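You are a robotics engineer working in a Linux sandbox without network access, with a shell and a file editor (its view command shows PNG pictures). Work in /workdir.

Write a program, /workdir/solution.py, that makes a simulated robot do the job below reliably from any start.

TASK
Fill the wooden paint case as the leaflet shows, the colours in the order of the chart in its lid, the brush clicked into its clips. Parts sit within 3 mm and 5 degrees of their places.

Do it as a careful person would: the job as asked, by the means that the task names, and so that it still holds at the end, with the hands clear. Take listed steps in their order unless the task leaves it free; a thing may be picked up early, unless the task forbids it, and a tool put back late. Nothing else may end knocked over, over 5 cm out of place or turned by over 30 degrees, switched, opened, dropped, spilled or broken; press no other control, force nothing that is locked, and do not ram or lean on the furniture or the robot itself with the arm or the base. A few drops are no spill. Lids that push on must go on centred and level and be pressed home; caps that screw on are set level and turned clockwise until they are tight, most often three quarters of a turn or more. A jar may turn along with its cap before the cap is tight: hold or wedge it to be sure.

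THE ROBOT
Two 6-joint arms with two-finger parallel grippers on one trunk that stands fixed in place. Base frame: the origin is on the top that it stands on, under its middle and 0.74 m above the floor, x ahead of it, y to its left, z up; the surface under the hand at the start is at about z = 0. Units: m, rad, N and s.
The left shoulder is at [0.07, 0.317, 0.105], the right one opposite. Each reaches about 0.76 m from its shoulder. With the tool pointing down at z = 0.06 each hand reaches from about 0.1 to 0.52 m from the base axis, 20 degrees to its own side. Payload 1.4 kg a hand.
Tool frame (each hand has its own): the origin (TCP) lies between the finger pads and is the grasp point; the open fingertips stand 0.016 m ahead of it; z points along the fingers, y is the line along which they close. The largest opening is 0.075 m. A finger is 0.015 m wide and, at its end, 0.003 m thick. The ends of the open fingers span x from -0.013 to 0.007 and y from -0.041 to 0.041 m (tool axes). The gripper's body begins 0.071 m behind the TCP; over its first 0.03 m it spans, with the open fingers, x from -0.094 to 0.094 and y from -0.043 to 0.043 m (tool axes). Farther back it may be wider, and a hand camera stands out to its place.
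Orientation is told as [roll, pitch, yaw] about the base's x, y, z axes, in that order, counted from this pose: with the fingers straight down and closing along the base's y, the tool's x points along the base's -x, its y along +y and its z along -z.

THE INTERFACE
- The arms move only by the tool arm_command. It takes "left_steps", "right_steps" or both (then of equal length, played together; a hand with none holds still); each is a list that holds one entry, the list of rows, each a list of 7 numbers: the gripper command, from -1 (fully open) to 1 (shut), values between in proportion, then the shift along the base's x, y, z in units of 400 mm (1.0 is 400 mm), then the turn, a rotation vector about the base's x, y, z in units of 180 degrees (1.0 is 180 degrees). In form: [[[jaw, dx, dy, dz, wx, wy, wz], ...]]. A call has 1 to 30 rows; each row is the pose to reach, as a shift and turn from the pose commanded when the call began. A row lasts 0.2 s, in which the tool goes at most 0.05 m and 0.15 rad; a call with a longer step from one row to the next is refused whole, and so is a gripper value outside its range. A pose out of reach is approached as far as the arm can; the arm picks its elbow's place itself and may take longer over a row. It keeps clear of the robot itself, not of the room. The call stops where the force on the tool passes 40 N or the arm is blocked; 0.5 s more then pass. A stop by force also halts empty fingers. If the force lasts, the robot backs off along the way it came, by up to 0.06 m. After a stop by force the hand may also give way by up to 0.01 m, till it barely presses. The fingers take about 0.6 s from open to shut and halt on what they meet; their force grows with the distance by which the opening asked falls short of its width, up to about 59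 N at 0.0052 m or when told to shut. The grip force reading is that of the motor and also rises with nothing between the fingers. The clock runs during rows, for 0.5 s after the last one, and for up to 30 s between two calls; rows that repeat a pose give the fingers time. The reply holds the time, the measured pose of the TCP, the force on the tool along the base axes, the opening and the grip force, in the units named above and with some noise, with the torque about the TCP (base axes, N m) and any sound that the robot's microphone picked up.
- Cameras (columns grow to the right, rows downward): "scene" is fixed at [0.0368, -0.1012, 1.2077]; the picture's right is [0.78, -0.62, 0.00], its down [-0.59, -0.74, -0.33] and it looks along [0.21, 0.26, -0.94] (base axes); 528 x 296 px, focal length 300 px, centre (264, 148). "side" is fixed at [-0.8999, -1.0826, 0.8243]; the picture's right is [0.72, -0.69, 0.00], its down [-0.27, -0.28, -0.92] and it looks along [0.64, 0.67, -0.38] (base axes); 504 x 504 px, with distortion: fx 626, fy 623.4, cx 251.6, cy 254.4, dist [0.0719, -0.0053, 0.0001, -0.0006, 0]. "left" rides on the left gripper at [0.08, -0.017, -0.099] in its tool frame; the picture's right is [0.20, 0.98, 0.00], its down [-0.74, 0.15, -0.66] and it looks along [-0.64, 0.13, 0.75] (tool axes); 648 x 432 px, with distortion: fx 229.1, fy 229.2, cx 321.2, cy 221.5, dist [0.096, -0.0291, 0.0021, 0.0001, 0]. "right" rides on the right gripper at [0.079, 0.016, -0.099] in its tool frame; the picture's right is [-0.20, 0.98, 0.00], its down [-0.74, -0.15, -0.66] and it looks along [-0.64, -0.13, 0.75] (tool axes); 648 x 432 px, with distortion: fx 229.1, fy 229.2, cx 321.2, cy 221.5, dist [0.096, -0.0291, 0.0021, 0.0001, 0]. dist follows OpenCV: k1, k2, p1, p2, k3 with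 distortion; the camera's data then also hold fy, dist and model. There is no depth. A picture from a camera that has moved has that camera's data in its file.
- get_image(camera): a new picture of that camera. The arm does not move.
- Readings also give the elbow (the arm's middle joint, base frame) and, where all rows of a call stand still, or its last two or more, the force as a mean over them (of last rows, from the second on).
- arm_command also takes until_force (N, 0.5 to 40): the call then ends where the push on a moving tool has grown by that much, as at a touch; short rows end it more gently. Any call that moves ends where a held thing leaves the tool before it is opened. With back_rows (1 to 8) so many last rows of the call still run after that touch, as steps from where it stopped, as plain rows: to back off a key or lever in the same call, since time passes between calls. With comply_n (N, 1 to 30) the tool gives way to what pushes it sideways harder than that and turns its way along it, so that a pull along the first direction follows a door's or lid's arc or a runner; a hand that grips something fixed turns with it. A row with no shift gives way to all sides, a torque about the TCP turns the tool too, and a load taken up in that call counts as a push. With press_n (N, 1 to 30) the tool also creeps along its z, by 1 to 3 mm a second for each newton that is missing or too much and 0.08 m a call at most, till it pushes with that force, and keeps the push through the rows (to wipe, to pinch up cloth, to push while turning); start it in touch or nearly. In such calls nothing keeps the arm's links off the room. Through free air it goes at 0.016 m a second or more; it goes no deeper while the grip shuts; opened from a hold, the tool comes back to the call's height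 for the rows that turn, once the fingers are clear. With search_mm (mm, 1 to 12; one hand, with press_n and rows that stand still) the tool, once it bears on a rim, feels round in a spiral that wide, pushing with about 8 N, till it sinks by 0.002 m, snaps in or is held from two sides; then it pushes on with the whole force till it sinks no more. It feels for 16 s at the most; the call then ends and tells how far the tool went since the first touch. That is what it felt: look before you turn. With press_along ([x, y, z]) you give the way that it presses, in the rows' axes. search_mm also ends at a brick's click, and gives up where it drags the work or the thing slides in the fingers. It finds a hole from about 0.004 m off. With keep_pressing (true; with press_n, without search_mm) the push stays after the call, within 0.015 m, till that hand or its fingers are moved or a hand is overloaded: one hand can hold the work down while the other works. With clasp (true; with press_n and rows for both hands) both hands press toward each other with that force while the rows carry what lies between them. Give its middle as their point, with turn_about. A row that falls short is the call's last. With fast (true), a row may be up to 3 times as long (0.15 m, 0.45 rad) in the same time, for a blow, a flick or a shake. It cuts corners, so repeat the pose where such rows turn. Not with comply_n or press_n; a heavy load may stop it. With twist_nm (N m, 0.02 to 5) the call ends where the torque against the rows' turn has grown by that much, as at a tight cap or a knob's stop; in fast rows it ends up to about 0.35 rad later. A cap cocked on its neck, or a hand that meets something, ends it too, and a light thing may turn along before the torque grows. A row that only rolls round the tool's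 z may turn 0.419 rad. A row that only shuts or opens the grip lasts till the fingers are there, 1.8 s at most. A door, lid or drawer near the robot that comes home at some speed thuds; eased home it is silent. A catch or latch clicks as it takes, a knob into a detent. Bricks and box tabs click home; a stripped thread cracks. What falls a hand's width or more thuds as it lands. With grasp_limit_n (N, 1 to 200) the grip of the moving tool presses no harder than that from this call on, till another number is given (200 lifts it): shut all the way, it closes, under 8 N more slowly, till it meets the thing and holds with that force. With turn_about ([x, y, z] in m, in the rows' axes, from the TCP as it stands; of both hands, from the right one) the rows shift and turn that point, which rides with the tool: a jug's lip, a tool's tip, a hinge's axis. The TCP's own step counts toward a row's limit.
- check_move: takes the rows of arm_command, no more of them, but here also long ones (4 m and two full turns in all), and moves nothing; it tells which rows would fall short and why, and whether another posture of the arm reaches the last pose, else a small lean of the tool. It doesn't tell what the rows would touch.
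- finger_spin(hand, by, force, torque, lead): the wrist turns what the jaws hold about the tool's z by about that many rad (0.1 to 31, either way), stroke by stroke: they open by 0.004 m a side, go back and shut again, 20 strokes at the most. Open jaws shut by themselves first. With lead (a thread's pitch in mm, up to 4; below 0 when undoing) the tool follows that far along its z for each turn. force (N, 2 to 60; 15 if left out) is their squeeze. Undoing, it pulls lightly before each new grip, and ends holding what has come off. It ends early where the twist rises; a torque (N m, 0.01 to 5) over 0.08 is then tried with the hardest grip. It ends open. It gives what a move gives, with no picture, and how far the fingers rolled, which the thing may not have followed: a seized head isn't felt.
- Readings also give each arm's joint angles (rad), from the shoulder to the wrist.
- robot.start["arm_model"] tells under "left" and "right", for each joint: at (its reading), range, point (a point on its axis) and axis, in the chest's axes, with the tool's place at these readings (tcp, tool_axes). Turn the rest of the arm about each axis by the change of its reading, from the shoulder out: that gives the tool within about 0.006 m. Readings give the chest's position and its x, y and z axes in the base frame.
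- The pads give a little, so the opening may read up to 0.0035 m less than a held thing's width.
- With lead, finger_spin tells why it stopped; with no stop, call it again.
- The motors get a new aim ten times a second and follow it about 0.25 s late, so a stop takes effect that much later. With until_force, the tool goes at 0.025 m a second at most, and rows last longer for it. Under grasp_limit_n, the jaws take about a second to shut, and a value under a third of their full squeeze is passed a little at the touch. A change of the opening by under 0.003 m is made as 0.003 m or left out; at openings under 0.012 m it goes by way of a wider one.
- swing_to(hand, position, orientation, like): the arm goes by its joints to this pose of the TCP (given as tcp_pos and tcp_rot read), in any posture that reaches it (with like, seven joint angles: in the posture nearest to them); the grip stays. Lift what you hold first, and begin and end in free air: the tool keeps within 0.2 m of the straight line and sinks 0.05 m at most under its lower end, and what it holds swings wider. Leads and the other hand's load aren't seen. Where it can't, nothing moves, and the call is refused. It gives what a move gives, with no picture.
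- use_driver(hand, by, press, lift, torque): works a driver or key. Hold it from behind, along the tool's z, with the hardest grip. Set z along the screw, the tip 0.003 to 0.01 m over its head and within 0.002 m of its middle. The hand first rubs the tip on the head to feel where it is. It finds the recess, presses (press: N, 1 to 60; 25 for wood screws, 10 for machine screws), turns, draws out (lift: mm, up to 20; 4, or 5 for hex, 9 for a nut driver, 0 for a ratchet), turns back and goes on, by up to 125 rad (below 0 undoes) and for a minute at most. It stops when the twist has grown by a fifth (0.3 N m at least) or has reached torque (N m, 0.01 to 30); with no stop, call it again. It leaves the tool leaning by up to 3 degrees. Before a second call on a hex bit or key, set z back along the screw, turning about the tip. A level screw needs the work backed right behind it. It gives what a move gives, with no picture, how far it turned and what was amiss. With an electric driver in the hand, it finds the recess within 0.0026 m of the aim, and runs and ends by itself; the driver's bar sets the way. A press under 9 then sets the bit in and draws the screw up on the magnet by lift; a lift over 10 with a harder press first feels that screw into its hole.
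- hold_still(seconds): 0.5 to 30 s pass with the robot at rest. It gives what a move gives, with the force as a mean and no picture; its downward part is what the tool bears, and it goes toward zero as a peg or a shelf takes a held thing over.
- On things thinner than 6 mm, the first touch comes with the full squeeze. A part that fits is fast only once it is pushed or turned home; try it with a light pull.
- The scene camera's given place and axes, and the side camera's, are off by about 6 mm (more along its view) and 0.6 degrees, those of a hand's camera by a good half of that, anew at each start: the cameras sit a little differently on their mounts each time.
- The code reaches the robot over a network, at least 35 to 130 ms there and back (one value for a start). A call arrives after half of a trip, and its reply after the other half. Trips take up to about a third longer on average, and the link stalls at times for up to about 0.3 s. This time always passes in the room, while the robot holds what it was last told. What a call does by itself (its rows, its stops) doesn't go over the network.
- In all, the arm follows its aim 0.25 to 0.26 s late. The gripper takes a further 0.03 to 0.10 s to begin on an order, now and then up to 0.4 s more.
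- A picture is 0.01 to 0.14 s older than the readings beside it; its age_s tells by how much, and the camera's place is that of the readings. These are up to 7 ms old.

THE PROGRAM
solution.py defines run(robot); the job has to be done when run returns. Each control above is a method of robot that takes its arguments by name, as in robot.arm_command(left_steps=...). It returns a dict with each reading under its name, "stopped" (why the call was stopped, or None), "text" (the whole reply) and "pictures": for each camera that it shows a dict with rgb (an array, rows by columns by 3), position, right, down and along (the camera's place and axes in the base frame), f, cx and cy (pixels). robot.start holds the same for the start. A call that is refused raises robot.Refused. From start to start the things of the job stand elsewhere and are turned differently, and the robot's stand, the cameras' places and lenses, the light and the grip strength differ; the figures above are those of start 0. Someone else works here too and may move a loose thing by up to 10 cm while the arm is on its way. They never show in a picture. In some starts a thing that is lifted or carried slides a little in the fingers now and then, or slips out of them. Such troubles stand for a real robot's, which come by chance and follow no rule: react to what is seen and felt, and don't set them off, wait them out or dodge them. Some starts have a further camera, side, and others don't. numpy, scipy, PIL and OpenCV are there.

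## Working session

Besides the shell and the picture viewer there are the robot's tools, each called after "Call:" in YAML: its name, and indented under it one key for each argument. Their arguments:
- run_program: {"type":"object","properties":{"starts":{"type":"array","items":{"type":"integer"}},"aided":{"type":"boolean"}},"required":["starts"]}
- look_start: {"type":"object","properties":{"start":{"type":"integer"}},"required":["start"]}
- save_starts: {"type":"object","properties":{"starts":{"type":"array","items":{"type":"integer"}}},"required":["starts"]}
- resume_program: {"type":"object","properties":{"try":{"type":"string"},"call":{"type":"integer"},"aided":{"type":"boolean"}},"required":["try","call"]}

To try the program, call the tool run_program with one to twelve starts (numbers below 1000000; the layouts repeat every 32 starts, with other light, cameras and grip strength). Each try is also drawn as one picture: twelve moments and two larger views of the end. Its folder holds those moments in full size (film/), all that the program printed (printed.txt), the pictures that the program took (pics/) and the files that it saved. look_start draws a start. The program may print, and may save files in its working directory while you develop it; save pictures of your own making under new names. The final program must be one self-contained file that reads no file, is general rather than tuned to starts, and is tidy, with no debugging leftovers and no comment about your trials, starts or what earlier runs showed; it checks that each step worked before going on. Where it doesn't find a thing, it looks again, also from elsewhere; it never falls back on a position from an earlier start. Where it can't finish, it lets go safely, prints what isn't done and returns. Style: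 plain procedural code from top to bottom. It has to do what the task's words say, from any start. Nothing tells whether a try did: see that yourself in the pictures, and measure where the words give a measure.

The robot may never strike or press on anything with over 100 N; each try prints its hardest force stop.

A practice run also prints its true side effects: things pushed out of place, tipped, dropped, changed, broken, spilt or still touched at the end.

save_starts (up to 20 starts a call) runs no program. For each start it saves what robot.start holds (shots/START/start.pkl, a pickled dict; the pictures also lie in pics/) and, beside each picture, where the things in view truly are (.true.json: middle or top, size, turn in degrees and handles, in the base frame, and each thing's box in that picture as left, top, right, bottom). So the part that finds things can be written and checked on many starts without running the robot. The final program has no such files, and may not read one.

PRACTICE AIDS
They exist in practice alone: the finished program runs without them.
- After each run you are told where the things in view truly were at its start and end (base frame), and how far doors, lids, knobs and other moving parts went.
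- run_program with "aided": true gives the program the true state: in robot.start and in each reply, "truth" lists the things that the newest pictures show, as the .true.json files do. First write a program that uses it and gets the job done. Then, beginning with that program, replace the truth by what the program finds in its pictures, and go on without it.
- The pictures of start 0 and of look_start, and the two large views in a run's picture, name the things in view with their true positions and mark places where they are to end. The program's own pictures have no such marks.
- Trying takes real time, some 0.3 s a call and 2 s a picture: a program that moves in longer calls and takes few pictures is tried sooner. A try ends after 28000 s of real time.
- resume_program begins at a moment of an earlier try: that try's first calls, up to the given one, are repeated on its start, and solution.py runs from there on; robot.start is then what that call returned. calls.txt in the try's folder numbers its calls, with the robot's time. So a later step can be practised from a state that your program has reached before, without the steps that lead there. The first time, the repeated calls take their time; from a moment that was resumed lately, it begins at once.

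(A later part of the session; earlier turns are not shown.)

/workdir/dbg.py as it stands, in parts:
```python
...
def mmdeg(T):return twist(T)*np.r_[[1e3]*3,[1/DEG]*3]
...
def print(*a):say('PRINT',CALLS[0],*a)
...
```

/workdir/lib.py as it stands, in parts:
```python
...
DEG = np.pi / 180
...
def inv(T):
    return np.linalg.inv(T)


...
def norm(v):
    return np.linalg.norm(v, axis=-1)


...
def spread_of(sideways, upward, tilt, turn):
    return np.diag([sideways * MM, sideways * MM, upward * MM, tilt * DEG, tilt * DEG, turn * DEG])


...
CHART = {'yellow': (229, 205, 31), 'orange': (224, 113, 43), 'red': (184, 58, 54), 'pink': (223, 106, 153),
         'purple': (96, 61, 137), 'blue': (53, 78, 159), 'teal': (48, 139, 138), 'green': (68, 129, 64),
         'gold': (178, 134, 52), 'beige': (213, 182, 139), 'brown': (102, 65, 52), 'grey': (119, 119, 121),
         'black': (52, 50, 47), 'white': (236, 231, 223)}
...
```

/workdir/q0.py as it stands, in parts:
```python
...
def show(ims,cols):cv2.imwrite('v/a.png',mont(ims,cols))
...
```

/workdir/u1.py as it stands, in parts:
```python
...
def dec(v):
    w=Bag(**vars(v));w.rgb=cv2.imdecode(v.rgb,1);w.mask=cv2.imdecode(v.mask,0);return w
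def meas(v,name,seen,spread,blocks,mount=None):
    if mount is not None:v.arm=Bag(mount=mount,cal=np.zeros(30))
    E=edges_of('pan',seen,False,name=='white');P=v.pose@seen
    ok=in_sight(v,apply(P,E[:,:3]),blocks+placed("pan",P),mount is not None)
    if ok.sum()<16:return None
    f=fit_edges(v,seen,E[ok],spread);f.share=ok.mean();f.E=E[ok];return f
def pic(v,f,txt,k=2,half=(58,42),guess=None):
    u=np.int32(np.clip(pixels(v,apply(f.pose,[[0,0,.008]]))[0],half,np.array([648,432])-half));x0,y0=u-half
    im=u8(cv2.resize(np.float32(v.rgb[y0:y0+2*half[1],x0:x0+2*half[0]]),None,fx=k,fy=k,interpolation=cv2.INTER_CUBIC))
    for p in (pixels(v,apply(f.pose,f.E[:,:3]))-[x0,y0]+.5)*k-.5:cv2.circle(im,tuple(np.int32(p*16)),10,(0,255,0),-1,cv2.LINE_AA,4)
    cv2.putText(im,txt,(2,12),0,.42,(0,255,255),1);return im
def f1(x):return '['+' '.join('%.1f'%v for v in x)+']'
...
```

```bash
cd /workdir && cat > u5.py <<'E'
from u1 import *
R=[]
for s in S:
    if s.name not in CHART or len(s.F)<2 or s.z is None:continue
    v=dec(s.view);g=s.F[0][2];t,l=(meas(v,s.name,g,sp,s.blocks) for sp in (spread_of(.7,.7,1,1),spread_of(3,3,7,5)))
    if t and t.share>.3:R.append(Bag(s=s,t=t,l=l,dt=mmdeg(inv(g)@t.pose),dl=mmdeg(inv(g)@l.pose),far=norm(g[:3,3]),el=np.arcsin(inv(g)[2,3]/norm(g[:3,3]))/DEG))
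pc=lambda a:np.percentile(a,[0,2,10,50,90]).round(2).tolist()
good=[r for r in R if abs(r.s.z+1.5)<.6];bad=[r for r in R if abs(r.s.z+1.5)>=.6]
for nm,X in(('near',[r for r in good if r.far<.2 and r.s.name!='white']),('far',[r for r in good if r.far>=.2 and r.s.name!='white']),('white',[r for r in good if r.s.name=='white'])):
    print(nm,len(X),'share',pc([r.t.share for r in X]),'sup',pc([r.t.support for r in X]),'clar',pc([r.t.clarity for r in X]),'gain',np.percentile([r.l.clarity-r.t.clarity for r in X],[50,90,98,100]).round(2).tolist())
    print('   ',f1(np.median([r.dt for r in X],0)),f1(np.std([r.dt for r in X],0)),f1(np.std([r.dl for r in X],0)))
ims=[]
for r in bad+sorted(good,key=lambda r:r.t.clarity-r.l.clarity)[:8]:
    print(r.s.run,r.s.name,r.s.c,'z',r.s.z,'far %.2f el %d'%(r.far,r.el),'%.2f/%.2f %.2f/%.2f'%(r.t.support,r.t.clarity,r.l.support,r.l.clarity),f1(r.dl))
    v=dec(r.s.view);ims+=[pic(v,r.t,'%d %s c%d z%.1f'%(r.s.run,r.s.name[:4],r.s.c,r.s.z),3,(38,28)),pic(v,r.l,'l',3,(38,28))]
show(ims[:48],8)
E
python3 u5.py
```

```text
near 130 share [0.56, 0.64, 0.73, 0.82, 0.85] sup [0.79, 0.82, 0.89, 0.97, 1.0] clar [0.64, 0.68, 0.74, 0.86, 0.93] gain [0.0, 0.01, 0.03, 0.05]
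    [0.0 0.2 0.1 0.0 0.2 -0.0] [0.3 0.2 0.2 0.3 0.7 0.3] [0.7 0.4 0.4 0.6 1.3 0.4]
far 161 share [0.54, 0.72, 0.75, 0.75, 0.86] sup [0.29, 0.72, 0.86, 0.98, 1.0] clar [0.16, 0.42, 0.48, 0.75, 0.96] gain [0.0, 0.03, 0.06, 0.15]
    [-0.1 -0.1 0.1 0.2 -0.2 0.0] [0.3 0.2 0.2 0.3 0.3 0.2] [0.8 0.5 1.2 1.1 2.4 0.6]
white 36 share [0.54, 0.55, 0.59, 0.65, 0.77] sup [0.56, 0.77, 0.91, 0.96, 1.0] clar [0.44, 0.48, 0.82, 0.88, 0.99] gain [0.01, 0.04, 0.1, 0.23]
    [0.3 -0.1 -0.1 -0.3 0.1 -0.1] [0.4 0.2 0.3 0.5 0.7 0.3] [1.0 1.2 1.1 1.7 2.1 0.7]
6 white 503 z 1.5 far 0.20 el 73 0.78/0.62 1.00/0.99 [-3.6 -0.9 4.8 -3.3 13.7 0.3]
6 white 621 z 1.5 far 0.30 el 59 0.86/0.47 0.98/0.94 [-4.7 -0.8 4.2 -0.9 16.9 -0.5]
13 teal 454 z 1.5 far 0.17 el 36 0.77/0.63 0.98/0.94 [2.5 0.2 3.5 -0.3 -15.3 -0.2]
19 green 769 z 8.5 far 0.31 el 52 0.38/0.20 0.53/0.38 [-2.2 -4.6 -2.9 1.0 -13.1 0.2]
19 green 771 z 8.5 far 0.34 el 68 0.40/0.29 0.44/0.37 [-7.1 -0.9 -3.1 1.8 2.4 0.2]
19 green 774 z 8.5 far 0.32 el 67 0.48/0.29 0.43/0.34 [-0.8 -0.2 1.2 7.2 -3.4 1.3]
19 green 776 z 8.5 far 0.30 el 67 0.33/0.21 0.41/0.25 [3.4 -2.0 0.7 4.7 2.1 2.3]
19 green 780 z 8.5 far 0.30 el 67 0.36/0.22 0.47/0.27 [3.6 -2.4 1.0 3.8 1.7 1.5]
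19 green 786 z 8.5 far 0.38 el 50 0.37/0.20 0.55/0.42 [-0.1 -4.8 0.2 2.2 -18.5 1.3]
19 green 789 z 8.5 far 0.34 el 65 0.42/0.28 0.47/0.30 [1.2 0.8 0.7 13.1 0.7 -1.6]
19 green 791 z 8.5 far 0.34 el 51 0.33/0.18 0.47/0.26 [3.6 -4.4 -0.6 16.1 0.4 0.0]
19 green 793 z 8.5 far 0.33 el 58 0.40/0.23 0.47/0.25 [-1.7 -2.3 0.3 7.7 5.9 4.8]
19 green 795 z 8.5 far 0.35 el 67 0.48/0.27 0.54/0.32 [-4.7 -0.9 -1.4 6.6 -4.7 5.2]
19 green 798 z 8.5 far 0.35 el 67 0.48/0.24 0.60/0.40 [-2.9 -1.3 0.5 4.1 -13.2 1.0]
19 green 800 z 8.5 far 0.35 el 67 0.47/0.26 0.51/0.42 [-6.9 0.1 -4.6 5.3 3.9 1.9]
19 green 803 z 8.5 far 0.35 el 67 0.47/0.27 0.54/0.33 [-5.7 -1.0 -2.8 5.5 0.1 6.3]
19 green 807 z 8.5 far 0.33 el 51 0.46/0.27 0.41/0.29 [-0.4 -4.1 -1.6 2.5 -1.7 -0.5]
19 green 809 z 8.5 far 0.33 el 58 0.43/0.28 0.40/0.35 [0.8 -2.2 -2.8 3.7 -0.4 0.0]
19 green 811 z 8.5 far 0.27 el 57 0.44/0.26 0.59/0.43 [0.7 -2.5 -0.7 -2.0 -19.6 -0.9]
19 green 814 z 8.5 far 0.37 el 62 0.38/0.25 0.42/0.31 [0.9 -1.9 -0.3 6.6 2.5 1.0]
19 green 816 z 8.5 far 0.37 el 47 0.40/0.14 0.60/0.39 [-1.2 -3.9 -1.4 2.7 -13.5 1.5]
19 green 822 z 8.5 far 0.49 el 37 0.41/0.22 0.65/0.38 [3.1 -2.7 -5.4 -0.0 1.5 -0.4]
19 green 828 z 8.5 far 0.37 el 52 0.45/0.19 0.62/0.35 [-2.5 -5.9 -0.4 7.7 -9.7 5.1]
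19 green 831 z 8.5 far 0.33 el 60 0.44/0.29 0.40/0.29 [0.2 -1.7 0.8 8.7 1.3 0.9]
19 green 833 z 8.5 far 0.32 el 46 0.45/0.19 0.53/0.38 [-6.0 -5.0 -4.6 7.3 0.3 0.5]
19 green 835 z 8.5 far 0.34 el 54 0.42/0.25 0.43/0.23 [-0.5 -2.6 0.7 9.0 -3.9 1.0]
19 green 839 z 8.5 far 0.34 el 54 0.44/0.24 0.38/0.22 [1.1 4.6 1.6 0.4 -7.4 -1.9]
19 green 841 z 8.5 far 0.47 el 42 0.26/0.17 0.48/0.36 [1.7 -6.9 -3.9 5.3 5.5 -1.5]
19 green 844 z 8.5 far 0.52 el 33 0.42/0.22 0.61/0.47 [1.8 -3.0 -6.8 -2.1 1.8 2.5]
19 green 849 z 8.5 far 0.32 el 63 0.43/0.27 0.44/0.22 [-1.0 -0.8 1.7 9.7 -3.3 0.6]
19 green 852 z 8.5 far 0.33 el 54 0.46/0.13 0.57/0.43 [-3.6 -2.5 -6.3 -1.0 -2.1 0.2]
19 green 855 z 8.5 far 0.38 el 46 0.32/0.14 0.56/0.34 [-1.9 -3.5 -1.4 5.5 -11.8 2.2]
19 green 858 z 8.5 far 0.36 el 55 0.38/0.17 0.47/0.20 [1.0 -2.7 -1.7 4.7 6.2 4.6]
19 green 862 z 8.5 far 0.36 el 55 0.33/0.18 0.48/0.22 [2.3 -3.2 -2.0 3.4 -0.2 0.5]
19 green 870 z 8.5 far 0.36 el 60 0.27/0.15 0.47/0.25 [4.1 -2.9 -0.6 4.3 0.1 -0.0]
19 green 872 z 8.5 far 0.36 el 56 0.43/0.24 0.51/0.27 [-0.6 -2.1 -0.8 6.3 4.9 3.9]
19 green 874 z 8.5 far 0.30 el 63 0.40/0.19 0.49/0.36 [-0.7 -1.4 -0.2 6.7 5.5 1.2]
19 green 877 z 8.5 far 0.30 el 63 0.38/0.17 0.48/0.35 [-0.7 -1.7 0.0 6.1 4.8 1.2]
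19 green 880 z 8.5 far 0.30 el 63 0.43/0.19 0.42/0.24 [-0.6 -2.9 1.0 3.9 -2.6 -0.8]
19 green 884 z 8.5 far 0.54 el 34 0.41/0.22 0.65/0.36 [4.6 -2.1 -4.0 6.2 12.5 -6.0]
19 green 888 z 8.5 far 0.54 el 34 0.41/0.23 0.65/0.30 [4.3 -2.4 -4.5 4.2 9.2 -4.4]
19 green 892 z 8.5 far 0.32 el 53 0.46/0.23 0.52/0.43 [-0.5 -4.1 -2.0 -4.3 -13.7 -1.4]
19 green 894 z 8.5 far 0.33 el 65 0.48/0.24 0.53/0.26 [2.2 -1.2 0.1 7.4 -1.7 -0.8]
19 green 896 z 8.5 far 0.36 el 67 0.47/0.24 0.51/0.25 [1.6 -0.4 1.3 9.8 0.9 -0.7]
19 green 898 z 8.5 far 0.37 el 64 0.40/0.13 0.54/0.25 [1.7 -1.4 0.4 7.2 -1.9 -0.7]
19 green 903 z 8.5 far 0.37 el 64 0.38/0.14 0.53/0.26 [0.5 -1.9 -0.1 5.6 3.5 6.9]
19 green 907 z 8.5 far 0.37 el 53 0.43/0.17 0.48/0.26 [2.4 -4.5 -2.1 1.9 -2.2 8.1]
19 green 911 z 8.5 far 0.55 el 34 0.48/0.25 0.70/0.43 [3.1 -3.4 -5.0 6.3 4.2 -4.0]
19 gold 927 z 9.5 far 0.32 el 56 0.38/0.19 0.38/0.29 [-3.4 0.7 -0.3 -0.1 -6.1 0.1]
19 gold 929 z 9.5 far 0.32 el 65 0.42/0.25 0.42/0.27 [-0.1 -1.9 0.0 -0.6 -7.4 -2.1]
19 gold 932 z 9.5 far 0.34 el 62 0.46/0.20 0.52/0.32 [3.5 -3.3 -0.7 -10.6 2.2 -0.8]
19 gold 935 z 9.5 far 0.34 el 58 0.30/0.15 0.44/0.25 [0.0 -3.4 0.5 1.2 -9.2 -0.6]
19 gold 939 z 9.5 far 0.34 el 58 0.30/0.15 0.42/0.25 [-0.0 -3.0 0.0 1.1 -6.3 -1.3]
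19 gold 947 z 9.5 far 0.37 el 57 0.26/0.16 0.46/0.22 [1.1 -3.5 -1.4 -15.9 -5.3 0.4]
19 gold 950 z 9.5 far 0.32 el 62 0.35/0.16 0.56/0.33 [0.4 -1.8 -3.3 -9.6 11.7 4.8]
19 gold 952 z 9.5 far 0.29 el 62 0.37/0.19 0.43/0.28 [0.9 -2.7 1.2 -0.4 -13.7 -0.7]
19 gold 956 z 9.5 far 0.29 el 62 0.42/0.21 0.43/0.28 [0.5 -3.1 1.9 -0.8 -13.3 -0.9]
19 gold 959 z 9.5 far 0.38 el 44 0.31/0.13 0.40/0.25 [-2.4 -3.3 -2.4 0.0 -4.2 2.7]
19 gold 962 z 9.5 far 0.38 el 44 0.32/0.14 0.42/0.25 [-2.3 -3.2 -2.7 -0.1 -3.7 2.7]
19 gold 966 z 9.5 far 0.46 el 38 0.22/0.09 0.54/0.25 [-4.0 -3.2 -1.7 -1.4 -16.5 -4.3]
19 gold 969 z 9.5 far 0.35 el 51 0.33/0.15 0.47/0.30 [2.2 2.5 3.6 -2.4 7.0 -2.5]
19 gold 971 z 9.5 far 0.32 el 67 0.43/0.23 0.52/0.27 [2.2 -1.5 -0.9 0.5 3.6 2.7]
19 gold 974 z 9.5 far 0.34 el 68 0.32/0.16 0.44/0.20 [1.1 -5.3 0.4 6.9 -10.2 7.9]
19 gold 977 z 9.5 far 0.34 el 68 0.32/0.16 0.44/0.22 [1.6 -5.2 0.2 6.7 -10.9 7.5]
19 gold 980 z 9.5 far 0.51 el 37 0.36/0.18 0.48/0.41 [-1.6 -4.8 -4.3 -4.1 -8.0 -3.3]
19 gold 983 z 9.5 far 0.51 el 37 0.36/0.17 0.52/0.35 [-1.9 -4.0 -3.7 -0.9 -6.3 -4.6]
19 gold 988 z 9.5 far 0.51 el 37 0.36/0.18 0.48/0.42 [-1.6 -4.8 -4.2 -4.1 -8.1 -3.4]
19 gold 993 z 9.5 far 0.33 el 56 0.31/0.10 0.52/0.30 [2.6 -2.4 -2.4 -16.3 8.7 -0.8]
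19 gold 995 z 9.5 far 0.35 el 54 0.23/0.12 0.38/0.20 [-1.0 -3.8 -0.2 8.2 -5.6 -2.1]
19 gold 997 z 9.5 far 0.29 el 78 0.26/0.14 0.38/0.26 [-3.4 0.3 -1.7 -5.3 -0.9 1.0]
19 gold 999 z 9.5 far 0.36 el 45 0.26/0.15 0.52/0.35 [-5.1 -4.0 -2.9 9.9 4.8 7.0]
19 gold 1002 z 9.5 far 0.36 el 45 0.26/0.14 0.49/0.33 [-5.3 -3.5 -3.3 10.2 5.2 6.7]
19 gold 1006 z 9.5 far 0.37 el 56 0.38/0.25 0.32/0.25 [-3.3 -0.3 -3.2 1.0 -1.0 -0.4]
19 gold 1010 z 9.5 far 0.37 el 56 0.41/0.14 0.33/0.25 [-3.1 -0.3 -2.9 1.4 -1.9 -0.5]
19 gold 1014 z 9.5 far 0.32 el 50 0.33/0.17 0.46/0.27 [-2.4 -2.6 -3.1 8.5 4.2 -4.1]
19 gold 1016 z 9.5 far 0.35 el 53 0.23/0.12 0.40/0.24 [-1.2 -3.0 -1.5 -2.3 -7.0 -1.2]
19 gold 1018 z 9.5 far 0.34 el 55 0.33/0.13 0.43/0.27 [0.5 -3.3 0.3 15.2 3.5 1.5]
19 gold 1021 z 9.5 far 0.39 el 54 0.35/0.14 0.46/0.32 [-1.1 -3.2 -2.7 -13.4 11.5 4.1]
19 gold 1024 z 9.5 far 0.58 el 33 0.41/0.15 0.45/0.32 [3.8 -1.6 -5.4 1.1 1.7 -2.0]
19 gold 1026 z 9.5 far 0.49 el 38 0.38/0.10 0.49/0.29 [5.9 5.4 -0.0 -4.9 6.4 1.6]
19 gold 1031 z 9.5 far 0.32 el 60 0.41/0.21 0.46/0.25 [0.8 -3.5 -0.6 -10.5 -3.3 1.3]
19 gold 1034 z 9.5 far 0.35 el 58 0.37/0.13 0.54/0.33 [1.3 -2.3 -3.1 -15.0 7.5 3.0]
19 gold 1037 z 9.5 far 0.35 el 53 0.22/0.12 0.36/0.23 [0.2 -4.1 -1.4 -0.9 -9.2 -1.4]
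19 gold 1040 z 9.5 far 0.31 el 60 0.33/0.16 0.38/0.23 [0.6 -2.8 -2.0 -11.8 -5.8 -2.5]
19 gold 1042 z 9.5 far 0.39 el 54 0.30/0.13 0.40/0.21 [0.5 -3.3 1.1 15.6 3.8 5.1]
19 gold 1046 z 9.5 far 0.39 el 54 0.31/0.14 0.33/0.22 [-0.2 -3.7 1.3 14.5 -0.2 6.6]
19 gold 1048 z 9.5 far 0.40 el 48 0.28/0.11 0.37/0.22 [2.4 2.0 -0.3 -2.1 7.8 0.9]
19 gold 1050 z 9.5 far 0.40 el 48 0.26/0.11 0.40/0.22 [2.3 1.8 -0.4 -2.3 8.0 0.9]
19 gold 1054 z 9.5 far 0.33 el 72 0.25/0.17 0.35/0.20 [2.7 -1.2 3.3 6.6 0.8 0.4]
19 gold 1056 z 9.5 far 0.34 el 50 0.33/0.17 0.52/0.29 [-5.3 -2.5 -3.2 9.8 7.7 3.0]
19 gold 1058 z 9.5 far 0.36 el 50 0.37/0.14 0.51/0.26 [-0.5 2.4 2.5 -6.0 13.7 7.1]
19 gold 1060 z 9.5 far 0.32 el 59 0.36/0.18 0.43/0.24 [0.5 -2.6 -2.4 -5.8 10.0 4.8]
19 gold 1063 z 9.5 far 0.32 el 59 0.37/0.18 0.38/0.26 [0.5 -2.6 -2.4 -5.8 9.3 5.1]
19 gold 1068 z 9.5 far 0.32 el 59 0.35/0.18 0.56/0.33 [0.8 -1.9 -3.9 -13.4 11.6 5.9]
19 green 1215 z 8.5 far 0.31 el 64 0.43/0.18 0.48/0.30 [2.2 -3.5 2.6 4.0 -0.2 0.4]
19 green 1218 z 8.5 far 0.32 el 59 0.47/0.29 0.44/0.32 [-0.6 -3.9 0.1 3.0 1.2 -0.8]
19 green 1221 z 8.5 far 0.36 el 49 0.31/0.16 0.54/0.37 [-4.3 -2.2 -3.8 4.2 -2.6 1.9]
19 green 1223 z 8.5 far 0.40 el 57 0.49/0.24 0.64/0.35 [-1.7 -5.3 -1.2 -1.7 14.7 0.0]
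19 green 1226 z 8.5 far 0.40 el 57 0.48/0.23 0.59/0.34 [-1.0 -4.2 -1.0 0.3 12.6 -1.3]
19 green 1238 z 8.5 far 0.30 el 54 0.37/0.22 0.46/0.23 [0.5 -5.0 -1.9 0.2 2.9 7.1]
19 green 1240 z 8.5 far 0.28 el 78 0.40/0.25 0.47/0.26 [2.9 0.3 3.4 5.3 -2.1 0.3]
19 green 1242 z 8.5 far 0.32 el 53 0.40/0.16 0.47/0.28 [2.2 -4.4 -2.8 -0.8 1.0 5.9]
19 green 1244 z 8.5 far 0.33 el 55 0.36/0.16 0.59/0.43 [-5.5 -1.2 -3.7 4.2 1.1 1.8]
19 green 1247 z 8.5 far 0.33 el 55 0.35/0.15 0.59/0.43 [-5.5 -1.1 -3.8 4.3 1.2 1.8]
4 green 901 z 6.5 far 0.34 el 56 0.36/0.16 0.53/0.31 [-1.6 -2.7 2.3 5.7 5.8 -1.0]
4 green 903 z 6.5 far 0.36 el 56 0.48/0.19 0.52/0.37 [2.8 -1.0 -1.1 5.8 2.3 -0.9]
4 green 906 z 6.5 far 0.29 el 81 0.51/0.31 0.47/0.30 [3.9 -1.0 3.9 1.5 4.4 0.7]
4 green 909 z 6.5 far 0.36 el 51 0.19/0.06 0.59/0.34 [1.6 -3.6 -0.3 2.9 6.9 0.6]
4 green 913 z 6.5 far 0.36 el 51 0.32/0.08 0.59/0.34 [1.6 -3.6 -0.3 2.9 6.9 0.6]
4 green 916 z 6.5 far 0.36 el 51 0.31/0.08 0.58/0.35 [1.7 -3.7 -0.1 3.0 6.7 0.6]
4 green 919 z 6.5 far 0.36 el 51 0.31/0.08 0.58/0.35 [1.6 -3.6 -0.3 2.9 6.9 0.6]
4 green 923 z 6.5 far 0.31 el 66 0.63/0.37 0.69/0.50 [-2.9 0.6 -3.0 9.0 2.1 0.5]
4 green 925 z 6.5 far 0.33 el 57 0.49/0.22 0.58/0.34 [3.7 -2.7 -0.4 4.7 9.5 3.7]
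4 green 927 z 6.5 far 0.38 el 43 0.42/0.24 0.51/0.36 [-0.5 -2.5 -0.1 5.1 13.4 5.6]
4 green 930 z 6.5 far 0.38 el 66 0.65/0.28 0.51/0.34 [3.6 -0.5 -0.0 -12.3 2.0 0.2]
4 green 933 z 6.5 far 0.38 el 66 0.54/0.28 0.56/0.30 [1.5 0.5 -0.4 -9.0 7.7 -4.8]
4 green 938 z 6.5 far 0.38 el 66 0.60/0.28 0.47/0.29 [1.2 0.7 -0.3 -8.2 7.5 -4.5]
4 green 947 z 6.5 far 0.35 el 53 0.40/0.19 0.51/0.39 [-6.9 -4.3 -1.2 3.4 -0.8 0.2]
4 green 949 z 6.5 far 0.28 el 64 0.44/0.27 0.63/0.43 [2.0 -0.8 3.7 5.3 9.2 -0.8]
4 green 952 z 6.5 far 0.35 el 65 0.41/0.24 0.53/0.38 [1.5 -1.0 2.4 5.1 7.6 -0.8]
4 green 954 z 6.5 far 0.47 el 40 0.50/0.23 0.47/0.33 [3.1 -3.0 -4.2 6.7 8.4 5.7]
4 green 957 z 6.5 far 0.38 el 52 0.38/0.27 0.49/0.30 [0.4 -2.1 2.8 3.8 8.1 -2.1]
4 green 961 z 6.5 far 0.53 el 40 0.51/0.32 0.58/0.43 [1.1 -2.2 2.9 4.1 7.7 -1.2]
4 green 963 z 6.5 far 0.53 el 40 0.49/0.31 0.60/0.42 [0.9 -2.2 2.9 3.9 9.3 0.0]
4 green 969 z 6.5 far 0.33 el 59 0.46/0.18 0.54/0.39 [-1.2 -1.8 2.7 5.7 3.0 -1.2]
4 green 971 z 6.5 far 0.36 el 68 0.46/0.27 0.51/0.40 [4.4 -0.8 2.0 9.7 6.2 1.8]
4 green 974 z 6.5 far 0.37 el 53 0.51/0.31 0.46/0.35 [0.0 -0.9 2.0 1.6 8.6 -0.6]
4 green 976 z 6.5 far 0.35 el 71 0.35/0.24 0.38/0.28 [-4.5 -1.0 2.4 6.9 -4.7 -4.0]
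4 green 979 z 6.5 far 0.40 el 53 0.47/0.25 0.60/0.38 [-4.6 -4.6 -0.8 3.6 -3.6 -1.0]
4 green 984 z 6.5 far 0.40 el 53 0.47/0.25 0.60/0.37 [-4.4 -4.5 -0.7 3.9 -4.2 -1.0]
4 green 989 z 6.5 far 0.40 el 53 0.47/0.25 0.62/0.38 [-4.6 -4.5 -0.9 3.6 -3.6 -1.0]
4 green 992 z 6.5 far 0.31 el 57 0.58/0.37 0.64/0.47 [1.0 -2.0 -1.1 5.1 -1.8 -0.6]
4 green 995 z 6.5 far 0.35 el 70 0.35/0.29 0.43/0.33 [-3.4 -0.6 4.4 3.8 4.7 -1.1]
4 green 998 z 6.5 far 0.37 el 67 0.44/0.33 0.47/0.39 [-6.9 -1.7 2.0 8.2 -1.7 0.2]
4 green 1002 z 6.5 far 0.37 el 67 0.44/0.32 0.46/0.39 [-6.9 -1.7 1.8 8.1 -1.7 0.2]
4 green 1006 z 6.5 far 0.35 el 51 0.41/0.20 0.53/0.38 [3.5 -0.5 -0.7 6.7 3.4 -1.3]
4 green 1009 z 6.5 far 0.27 el 61 0.25/0.14 0.58/0.37 [1.1 -2.9 2.5 2.1 9.4 0.5]
4 green 1012 z 6.5 far 0.27 el 61 0.44/0.22 0.47/0.28 [-1.7 -2.5 3.3 4.1 3.9 -0.2]
4 green 1016 z 6.5 far 0.34 el 56 0.28/0.13 0.59/0.37 [4.3 -3.1 -0.5 4.0 7.1 3.2]
4 green 1018 z 6.5 far 0.29 el 75 0.40/0.26 0.47/0.35 [-3.2 0.6 8.8 -0.1 7.6 -0.0]
4 green 1020 z 6.5 far 0.32 el 58 0.42/0.19 0.46/0.31 [1.8 -3.7 -2.2 -2.9 5.1 2.6]
4 green 1022 z 6.5 far 0.37 el 44 0.37/0.12 0.56/0.35 [-2.1 -4.9 -1.0 2.8 -0.0 -2.0]
4 green 1026 z 6.5 far 0.37 el 54 0.37/0.25 0.41/0.27 [0.1 0.8 1.9 1.8 6.7 -2.0]
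4 green 1030 z 6.5 far 0.37 el 54 0.37/0.25 0.41/0.28 [0.1 0.8 2.2 1.6 8.5 -2.0]
4 gold 1046 z 6.5 far 0.35 el 52 0.32/0.14 0.38/0.24 [-4.3 -2.4 -0.6 5.2 4.8 4.7]
4 gold 1048 z 6.5 far 0.31 el 72 0.32/0.21 0.33/0.24 [0.8 -1.1 2.5 5.4 0.5 -2.4]
4 gold 1050 z 6.5 far 0.34 el 63 0.30/0.19 0.48/0.31 [-1.7 -3.3 0.6 2.5 -3.9 -0.4]
4 gold 1054 z 6.5 far 0.34 el 63 0.35/0.16 0.48/0.30 [-1.9 -3.3 0.2 2.0 -3.9 -0.2]
4 gold 1064 z 6.5 far 0.43 el 43 0.27/0.16 0.40/0.24 [2.7 -4.3 -2.6 0.2 7.7 2.7]
4 gold 1067 z 6.5 far 0.36 el 55 0.37/0.18 0.43/0.28 [-2.0 -2.9 -1.0 3.8 -1.9 -0.3]
4 gold 1070 z 6.5 far 0.33 el 71 0.33/0.18 0.40/0.26 [0.5 -0.7 3.7 8.9 0.9 -2.6]
4 gold 1072 z 6.5 far 0.29 el 59 0.40/0.15 0.36/0.25 [2.4 -0.6 0.9 5.6 7.7 -2.6]
4 gold 1086 z 6.5 far 0.54 el 33 0.40/0.23 0.62/0.33 [0.2 -2.8 -2.5 11.3 3.5 -0.5]
4 gold 1089 z 6.5 far 0.34 el 45 0.42/0.16 0.46/0.28 [-0.0 -3.5 -1.3 5.9 3.5 1.5]
4 gold 1091 z 6.5 far 0.31 el 50 0.32/0.18 0.40/0.26 [-0.7 -1.6 -0.5 8.6 1.9 2.2]
4 gold 1093 z 6.5 far 0.33 el 61 0.30/0.18 0.32/0.23 [1.6 -0.4 0.1 6.5 9.6 -0.9]
4 gold 1095 z 6.5 far 0.40 el 42 0.36/0.19 0.37/0.27 [-5.3 -6.4 -2.9 -0.5 -6.6 -5.5]
4 gold 1099 z 6.5 far 0.40 el 42 0.37/0.19 0.41/0.25 [-3.8 -5.5 -1.1 3.8 -3.5 -4.2]
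4 gold 1103 z 6.5 far 0.39 el 54 0.28/0.15 0.47/0.24 [4.0 4.1 -5.5 2.6 1.5 4.9]
4 gold 1106 z 6.5 far 0.39 el 54 0.33/0.16 0.32/0.18 [-1.8 1.8 0.3 -9.7 -0.8 -2.4]
4 gold 1112 z 6.5 far 0.42 el 49 0.38/0.16 0.54/0.32 [-3.4 -2.5 0.3 9.8 -1.3 -2.0]
4 gold 1116 z 6.5 far 0.38 el 60 0.40/0.23 0.52/0.28 [2.3 -0.9 -3.3 -10.1 1.8 0.3]
4 gold 1119 z 6.5 far 0.31 el 47 0.36/0.16 0.41/0.25 [0.6 -1.6 0.1 5.6 3.8 -0.0]
4 gold 1122 z 6.5 far 0.31 el 47 0.36/0.17 0.35/0.22 [1.4 -2.5 -4.3 -0.9 6.3 0.7]
4 gold 1126 z 6.5 far 0.36 el 57 0.44/0.27 0.49/0.38 [-0.7 -2.2 -2.0 5.1 -1.7 0.1]
4 gold 1128 z 6.5 far 0.39 el 49 0.33/0.14 0.37/0.24 [-3.9 -4.8 -1.2 1.8 -2.0 -0.7]
4 gold 1133 z 6.5 far 0.39 el 49 0.37/0.13 0.41/0.23 [-3.8 -4.9 -1.0 1.8 -2.7 -1.4]
4 gold 1138 z 6.5 far 0.30 el 61 0.44/0.15 0.44/0.28 [-3.8 -3.5 1.5 4.7 -2.3 -0.8]
4 gold 1140 z 6.5 far 0.41 el 41 0.40/0.22 0.55/0.34 [-2.7 -4.9 -4.4 -0.9 -0.1 3.8]
4 gold 1142 z 6.5 far 0.34 el 75 0.36/0.30 0.39/0.34 [-2.1 -1.5 -1.9 0.3 1.9 0.0]
4 gold 1145 z 6.5 far 0.34 el 75 0.33/0.30 0.38/0.34 [-2.4 -1.4 -2.2 0.6 2.9 0.1]
4 gold 1149 z 6.5 far 0.34 el 54 0.28/0.12 0.40/0.27 [-3.5 -3.3 -0.7 2.0 -3.6 -0.6]
4 gold 1160 z 6.5 far 0.33 el 62 0.38/0.20 0.45/0.24 [3.8 -0.6 1.1 -1.4 3.8 -3.2]
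4 gold 1162 z 6.5 far 0.39 el 47 0.47/0.17 0.41/0.21 [-0.6 -2.7 -0.6 6.7 5.8 5.2]
4 gold 1164 z 6.5 far 0.35 el 57 0.28/0.15 0.33/0.22 [2.5 -1.0 -0.3 4.0 6.2 -2.7]
4 gold 1167 z 6.5 far 0.35 el 57 0.30/0.16 0.33/0.24 [2.1 -0.5 0.7 6.2 9.9 -1.9]
4 gold 1170 z 6.5 far 0.35 el 57 0.30/0.15 0.32/0.24 [2.1 -0.5 0.5 6.1 9.7 -2.0]
4 gold 1174 z 6.5 far 0.34 el 66 0.41/0.26 0.47/0.38 [-0.1 -3.9 -3.9 -4.6 -3.7 -1.6]
4 gold 1180 z 6.5 far 0.33 el 54 0.29/0.11 0.41/0.20 [-3.6 -3.8 -0.5 5.0 -3.5 1.9]
4 gold 1183 z 6.5 far 0.36 el 74 0.33/0.20 0.54/0.28 [-4.1 -3.3 -1.5 -1.8 -2.9 0.3]
4 gold 1186 z 6.5 far 0.29 el 70 0.36/0.21 0.40/0.30 [0.1 -1.0 4.0 9.1 1.2 -2.8]
4 gold 1190 z 6.5 far 0.29 el 70 0.32/0.18 0.40/0.28 [0.3 -1.1 3.6 8.6 0.1 -2.6]
4 gold 1193 z 6.5 far 0.29 el 70 0.32/0.18 0.36/0.30 [-2.8 -2.6 2.0 2.8 -1.3 -0.5]
4 gold 1197 z 6.5 far 0.35 el 55 0.37/0.16 0.33/0.25 [3.9 0.0 -2.1 7.8 2.0 -1.9]
4 gold 1200 z 6.5 far 0.35 el 55 0.36/0.17 0.47/0.26 [-1.1 0.4 0.5 10.6 4.9 -1.1]
22 green 764 z 8.5 far 0.32 el 52 0.36/0.22 0.41/0.30 [3.4 -0.0 -2.7 1.7 3.9 1.5]
22 green 766 z 8.5 far 0.34 el 51 0.33/0.17 0.36/0.19 [2.9 1.6 2.1 -3.9 3.3 8.5]
22 green 768 z 8.5 far 0.31 el 67 0.40/0.16 0.38/0.21 [0.9 0.5 2.6 -3.4 8.0 -3.6]
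22 green 772 z 8.5 far 0.33 el 59 0.35/0.24 0.49/0.38 [-3.6 0.5 3.5 -0.7 -14.3 0.1]
22 green 774 z 8.5 far 0.34 el 58 0.37/0.24 0.43/0.35 [-2.1 0.1 1.5 -1.4 -15.3 0.1]
22 green 785 z 8.5 far 0.32 el 60 0.33/0.21 0.48/0.36 [-2.6 0.5 3.6 -1.4 -17.5 -0.5]
22 green 787 z 8.5 far 0.36 el 50 0.33/0.18 0.44/0.32 [-0.4 -2.4 -3.4 -15.3 8.0 4.4]
22 green 791 z 8.5 far 0.31 el 68 0.31/0.20 0.35/0.23 [1.5 -1.2 -0.1 0.4 5.0 2.8]
22 green 793 z 8.5 far 0.34 el 68 0.39/0.17 0.36/0.22 [0.8 -0.1 0.8 -5.0 5.1 -3.2]
22 green 796 z 8.5 far 0.34 el 68 0.38/0.17 0.47/0.33 [-0.3 -0.2 2.9 -4.4 15.7 2.1]
22 green 799 z 8.5 far 0.34 el 66 0.35/0.18 0.42/0.34 [-1.1 -5.8 -1.0 5.4 12.0 -0.0]
22 green 802 z 8.5 far 0.39 el 49 0.30/0.21 0.40/0.30 [3.9 1.2 -2.9 2.4 3.1 -0.4]
22 green 807 z 8.5 far 0.32 el 72 0.36/0.17 0.42/0.18 [2.3 -4.7 0.1 7.8 -0.2 -4.0]
22 green 809 z 8.5 far 0.31 el 55 0.27/0.14 0.46/0.29 [2.5 -2.9 -2.3 -6.2 1.9 -2.4]
22 green 812 z 8.5 far 0.30 el 64 0.21/0.15 0.49/0.40 [-6.1 1.4 -1.5 -2.6 -0.3 -1.1]
22 green 814 z 8.5 far 0.34 el 47 0.42/0.20 0.47/0.28 [2.8 1.4 2.5 -7.5 -9.5 8.3]
22 green 816 z 8.5 far 0.28 el 67 0.35/0.17 0.36/0.20 [1.8 -1.3 0.6 8.4 -0.0 -2.6]
22 green 819 z 8.5 far 0.28 el 67 0.37/0.19 0.38/0.21 [2.9 -1.4 2.2 11.8 1.1 -1.9]
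22 green 822 z 8.5 far 0.28 el 67 0.33/0.18 0.35/0.22 [0.3 -2.4 1.7 7.0 1.4 2.1]
22 green 825 z 8.5 far 0.35 el 65 0.36/0.14 0.35/0.27 [1.0 1.1 0.9 -3.6 10.3 0.4]
22 green 829 z 8.5 far 0.35 el 71 0.28/0.22 0.38/0.21 [2.8 -1.1 1.9 5.5 -0.2 -2.8]
22 green 833 z 8.5 far 0.32 el 72 0.38/0.19 0.33/0.25 [1.8 1.0 0.7 -0.2 4.0 0.0]
22 green 835 z 8.5 far 0.32 el 61 0.32/0.24 0.37/0.26 [-2.4 -6.6 -0.5 -1.7 -6.0 0.7]
22 green 839 z 8.5 far 0.34 el 74 0.29/0.16 0.35/0.22 [3.2 0.4 2.0 -5.6 -1.7 4.0]
22 green 848 z 8.5 far 0.36 el 69 0.25/0.15 0.50/0.38 [-4.0 0.2 -1.8 -1.8 -7.3 -0.8]
22 green 852 z 8.5 far 0.36 el 57 0.38/0.20 0.48/0.27 [0.7 -2.6 -2.6 -5.6 4.7 4.3]
22 green 856 z 8.5 far 0.32 el 63 0.28/0.14 0.44/0.34 [-6.3 1.4 -2.4 -0.9 1.1 -0.6]
22 green 860 z 8.5 far 0.32 el 49 0.36/0.18 0.37/0.22 [-3.1 -3.5 -1.8 -11.4 -3.4 2.3]
22 green 862 z 8.5 far 0.33 el 56 0.30/0.14 0.36/0.23 [-1.3 -2.4 0.5 3.5 -8.5 -3.3]
22 green 864 z 8.5 far 0.33 el 56 0.28/0.16 0.36/0.23 [-1.3 -2.5 0.6 3.1 -8.2 -3.1]
22 green 866 z 8.5 far 0.33 el 56 0.27/0.13 0.36/0.24 [-1.2 -2.3 0.3 3.1 -9.6 -2.4]
22 green 870 z 8.5 far 0.32 el 70 0.25/0.12 0.43/0.35 [-4.5 1.6 1.8 -1.4 -10.2 -0.5]
22 green 873 z 8.5 far 0.35 el 49 0.35/0.14 0.37/0.19 [0.4 1.2 3.0 -2.1 -2.3 4.8]
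22 green 875 z 8.5 far 0.31 el 80 0.32/0.24 0.36/0.20 [1.1 1.2 0.1 -0.8 0.6 -0.6]
22 green 877 z 8.5 far 0.34 el 60 0.34/0.23 0.43/0.33 [1.9 1.3 0.7 -0.9 9.9 0.6]
22 green 882 z 8.5 far 0.34 el 60 0.30/0.22 0.42/0.34 [2.2 1.3 1.3 -0.6 9.9 0.4]
22 green 886 z 8.5 far 0.43 el 42 0.54/0.31 0.57/0.37 [2.4 -1.8 2.5 6.5 6.2 -0.9]
22 green 893 z 8.5 far 0.33 el 60 0.32/0.14 0.44/0.26 [-1.8 -2.7 1.0 2.3 -6.7 0.8]
22 green 897 z 8.5 far 0.34 el 59 0.35/0.17 0.46/0.30 [0.5 -2.5 -1.6 1.4 5.9 2.5]
22 green 899 z 8.5 far 0.33 el 54 0.36/0.13 0.42/0.21 [-0.9 -1.4 -2.7 -2.7 2.0 -6.6]
22 green 903 z 8.5 far 0.37 el 54 0.31/0.14 0.41/0.24 [-0.2 -3.5 -2.5 -1.1 7.8 2.0]
22 green 906 z 8.5 far 0.37 el 54 0.28/0.11 0.38/0.25 [0.2 -3.5 -3.1 -11.7 7.0 7.1]
22 green 910 z 8.5 far 0.31 el 64 0.42/0.23 0.54/0.43 [-5.2 0.0 -4.2 -2.3 0.1 -1.4]
22 green 913 z 8.5 far 0.31 el 64 0.43/0.23 0.56/0.43 [-5.3 0.0 -4.2 -2.3 0.1 -1.4]
22 green 1115 z 8.5 far 0.34 el 57 0.36/0.19 0.56/0.33 [5.5 -1.0 2.3 11.4 -0.9 -11.1]
22 green 1117 z 8.5 far 0.32 el 64 0.36/0.18 0.42/0.25 [-2.0 -1.6 -1.2 -0.6 4.1 5.1]
22 green 1119 z 8.5 far 0.34 el 75 0.35/0.23 0.47/0.28 [-4.4 -0.5 1.1 0.8 -0.5 3.4]
22 green 1121 z 8.5 far 0.31 el 69 0.25/0.15 0.40/0.19 [4.8 0.8 3.6 1.7 -2.8 -8.2]
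22 green 1123 z 8.5 far 0.31 el 69 0.25/0.15 0.42/0.19 [4.8 0.6 3.7 1.4 -3.2 -8.6]
22 green 1136 z 8.5 far 0.31 el 60 0.31/0.18 0.43/0.26 [-0.2 -2.3 -3.1 -6.8 5.3 -1.0]
22 green 1138 z 8.5 far 0.34 el 60 0.33/0.18 0.41/0.15 [4.1 -1.9 -1.1 -4.5 0.8 1.7]
22 green 1140 z 8.5 far 0.33 el 76 0.28/0.20 0.40/0.18 [3.9 -4.8 0.6 6.2 1.4 4.0]
22 green 1142 z 8.5 far 0.32 el 67 0.27/0.14 0.41/0.19 [5.0 -0.6 0.8 -1.1 -1.2 -5.3]
22 green 1154 z 8.5 far 0.35 el 71 0.29/0.20 0.40/0.28 [-2.8 -0.8 -0.4 -0.2 -12.0 0.8]
22 green 1158 z 8.5 far 0.36 el 55 0.38/0.16 0.37/0.18 [3.0 0.8 2.4 -0.6 4.3 2.5]
22 green 1160 z 8.5 far 0.33 el 48 0.48/0.16 0.49/0.30 [-1.3 0.2 1.7 -10.6 -3.1 4.0]
22 green 1162 z 8.5 far 0.36 el 60 0.35/0.17 0.49/0.31 [4.1 0.5 1.6 14.5 1.2 -11.3]
22 green 1164 z 8.5 far 0.34 el 54 0.34/0.14 0.42/0.26 [-1.1 1.6 1.9 -3.4 -5.7 4.7]
22 green 1176 z 8.5 far 0.34 el 46 0.36/0.16 0.44/0.26 [4.0 0.9 3.1 -3.9 -3.5 -3.2]
22 green 1178 z 8.5 far 0.35 el 62 0.31/0.16 0.53/0.36 [-5.7 -6.1 -4.3 -2.3 1.6 -2.0]
22 green 1180 z 8.5 far 0.33 el 48 0.34/0.14 0.47/0.28 [-6.9 1.2 3.8 -5.5 -3.7 -7.3]
22 green 1182 z 8.5 far 0.31 el 57 0.32/0.19 0.47/0.34 [-4.7 -1.8 -3.8 -9.7 -5.6 -1.4]
22 green 1185 z 8.5 far 0.31 el 57 0.32/0.19 0.47/0.34 [-4.4 -1.8 -3.8 -9.6 -6.4 -1.4]
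22 green 1187 z 8.5 far 0.31 el 65 0.37/0.18 0.42/0.21 [-3.6 -2.4 -1.1 -1.8 -0.7 5.8]
22 green 1191 z 8.5 far 0.33 el 70 0.26/0.14 0.36/0.32 [-4.9 1.4 -0.2 -1.3 -7.1 0.1]
22 green 1194 z 8.5 far 0.35 el 83 0.24/0.17 0.32/0.20 [1.3 -7.7 2.3 5.4 -0.1 -0.8]
22 green 1196 z 8.5 far 0.31 el 51 0.36/0.15 0.52/0.29 [-5.3 1.7 0.9 -2.7 -5.6 -0.5]
22 green 1198 z 8.5 far 0.28 el 67 0.32/0.15 0.36/0.23 [4.9 -2.9 -0.2 13.2 3.2 -1.7]
22 green 1200 z 8.5 far 0.38 el 53 0.42/0.21 0.45/0.24 [-0.8 2.3 3.0 -1.1 -3.6 1.5]
22 green 1203 z 8.5 far 0.37 el 55 0.28/0.13 0.42/0.22 [7.4 0.4 4.0 1.7 -11.0 -5.8]
22 green 1212 z 8.5 far 0.34 el 52 0.37/0.16 0.52/0.34 [5.7 -0.0 2.4 1.9 -3.1 -11.1]
22 green 1216 z 8.5 far 0.33 el 48 0.30/0.18 0.44/0.24 [3.1 4.8 2.5 -3.9 -2.2 7.6]
22 green 1222 z 8.5 far 0.36 el 65 0.33/0.13 0.37/0.21 [4.7 3.8 1.2 -3.0 -0.3 -2.2]
22 green 1230 z 8.5 far 0.35 el 70 0.31/0.14 0.47/0.21 [4.7 2.2 1.9 2.1 0.5 -6.8]
22 green 1233 z 8.5 far 0.33 el 72 0.25/0.19 0.31/0.16 [-0.7 0.2 0.4 -5.8 -3.8 4.8]
22 green 1236 z 8.5 far 0.34 el 50 0.34/0.15 0.55/0.35 [-3.2 -1.7 -3.7 -16.5 -4.4 -1.6]
22 green 1238 z 8.5 far 0.31 el 71 0.40/0.21 0.42/0.30 [-4.1 -0.9 3.1 9.1 -2.9 -0.5]
22 green 1241 z 8.5 far 0.33 el 61 0.24/0.15 0.63/0.38 [5.3 -7.0 1.6 4.3 -4.1 -14.1]
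22 green 1244 z 8.5 far 0.33 el 61 0.25/0.15 0.62/0.37 [5.4 -7.1 2.0 4.7 -4.4 -13.9]
22 green 1248 z 8.5 far 0.67 el 29 0.30/0.10 0.39/0.23 [-3.6 5.3 4.7 -7.6 0.5 2.4]
22 green 1251 z 8.5 far 0.28 el 55 0.46/0.17 0.44/0.21 [-0.8 1.5 2.0 0.4 2.5 3.9]
2 white 747 z -1.5 far 0.36 el 66 0.86/0.50 0.94/0.73 [0.0 -0.9 -5.0 3.9 7.8 0.1]
7 green 709 z -1.5 far 0.39 el 42 0.85/0.51 0.96/0.66 [0.0 -0.0 2.6 2.1 2.0 -1.0]
1 red 626 z -1.5 far 0.34 el 74 0.29/0.24 0.50/0.34 [-6.6 -1.3 0.0 -3.5 -4.4 0.1]
6 green 621 z -1.5 far 0.37 el 43 0.87/0.53 0.90/0.61 [-0.7 -1.7 2.6 0.3 7.2 1.4]
3 green 832 z -1.5 far 0.32 el 86 1.00/0.87 1.00/0.93 [-0.4 -0.8 3.7 -0.4 0.3 0.0]
2 white 625 z -1.5 far 0.17 el 50 1.00/0.84 0.98/0.89 [-2.3 -0.2 -1.7 -0.5 -0.9 1.3]
2 pink 248 z -1.5 far 0.17 el 50 0.97/0.85 0.97/0.89 [-1.1 0.9 0.7 1.2 4.5 -1.1]
7 white 590 z -1.5 far 0.34 el 54 0.96/0.89 0.96/0.93 [2.1 -1.1 -1.4 -2.1 -2.0 -1.5]
```

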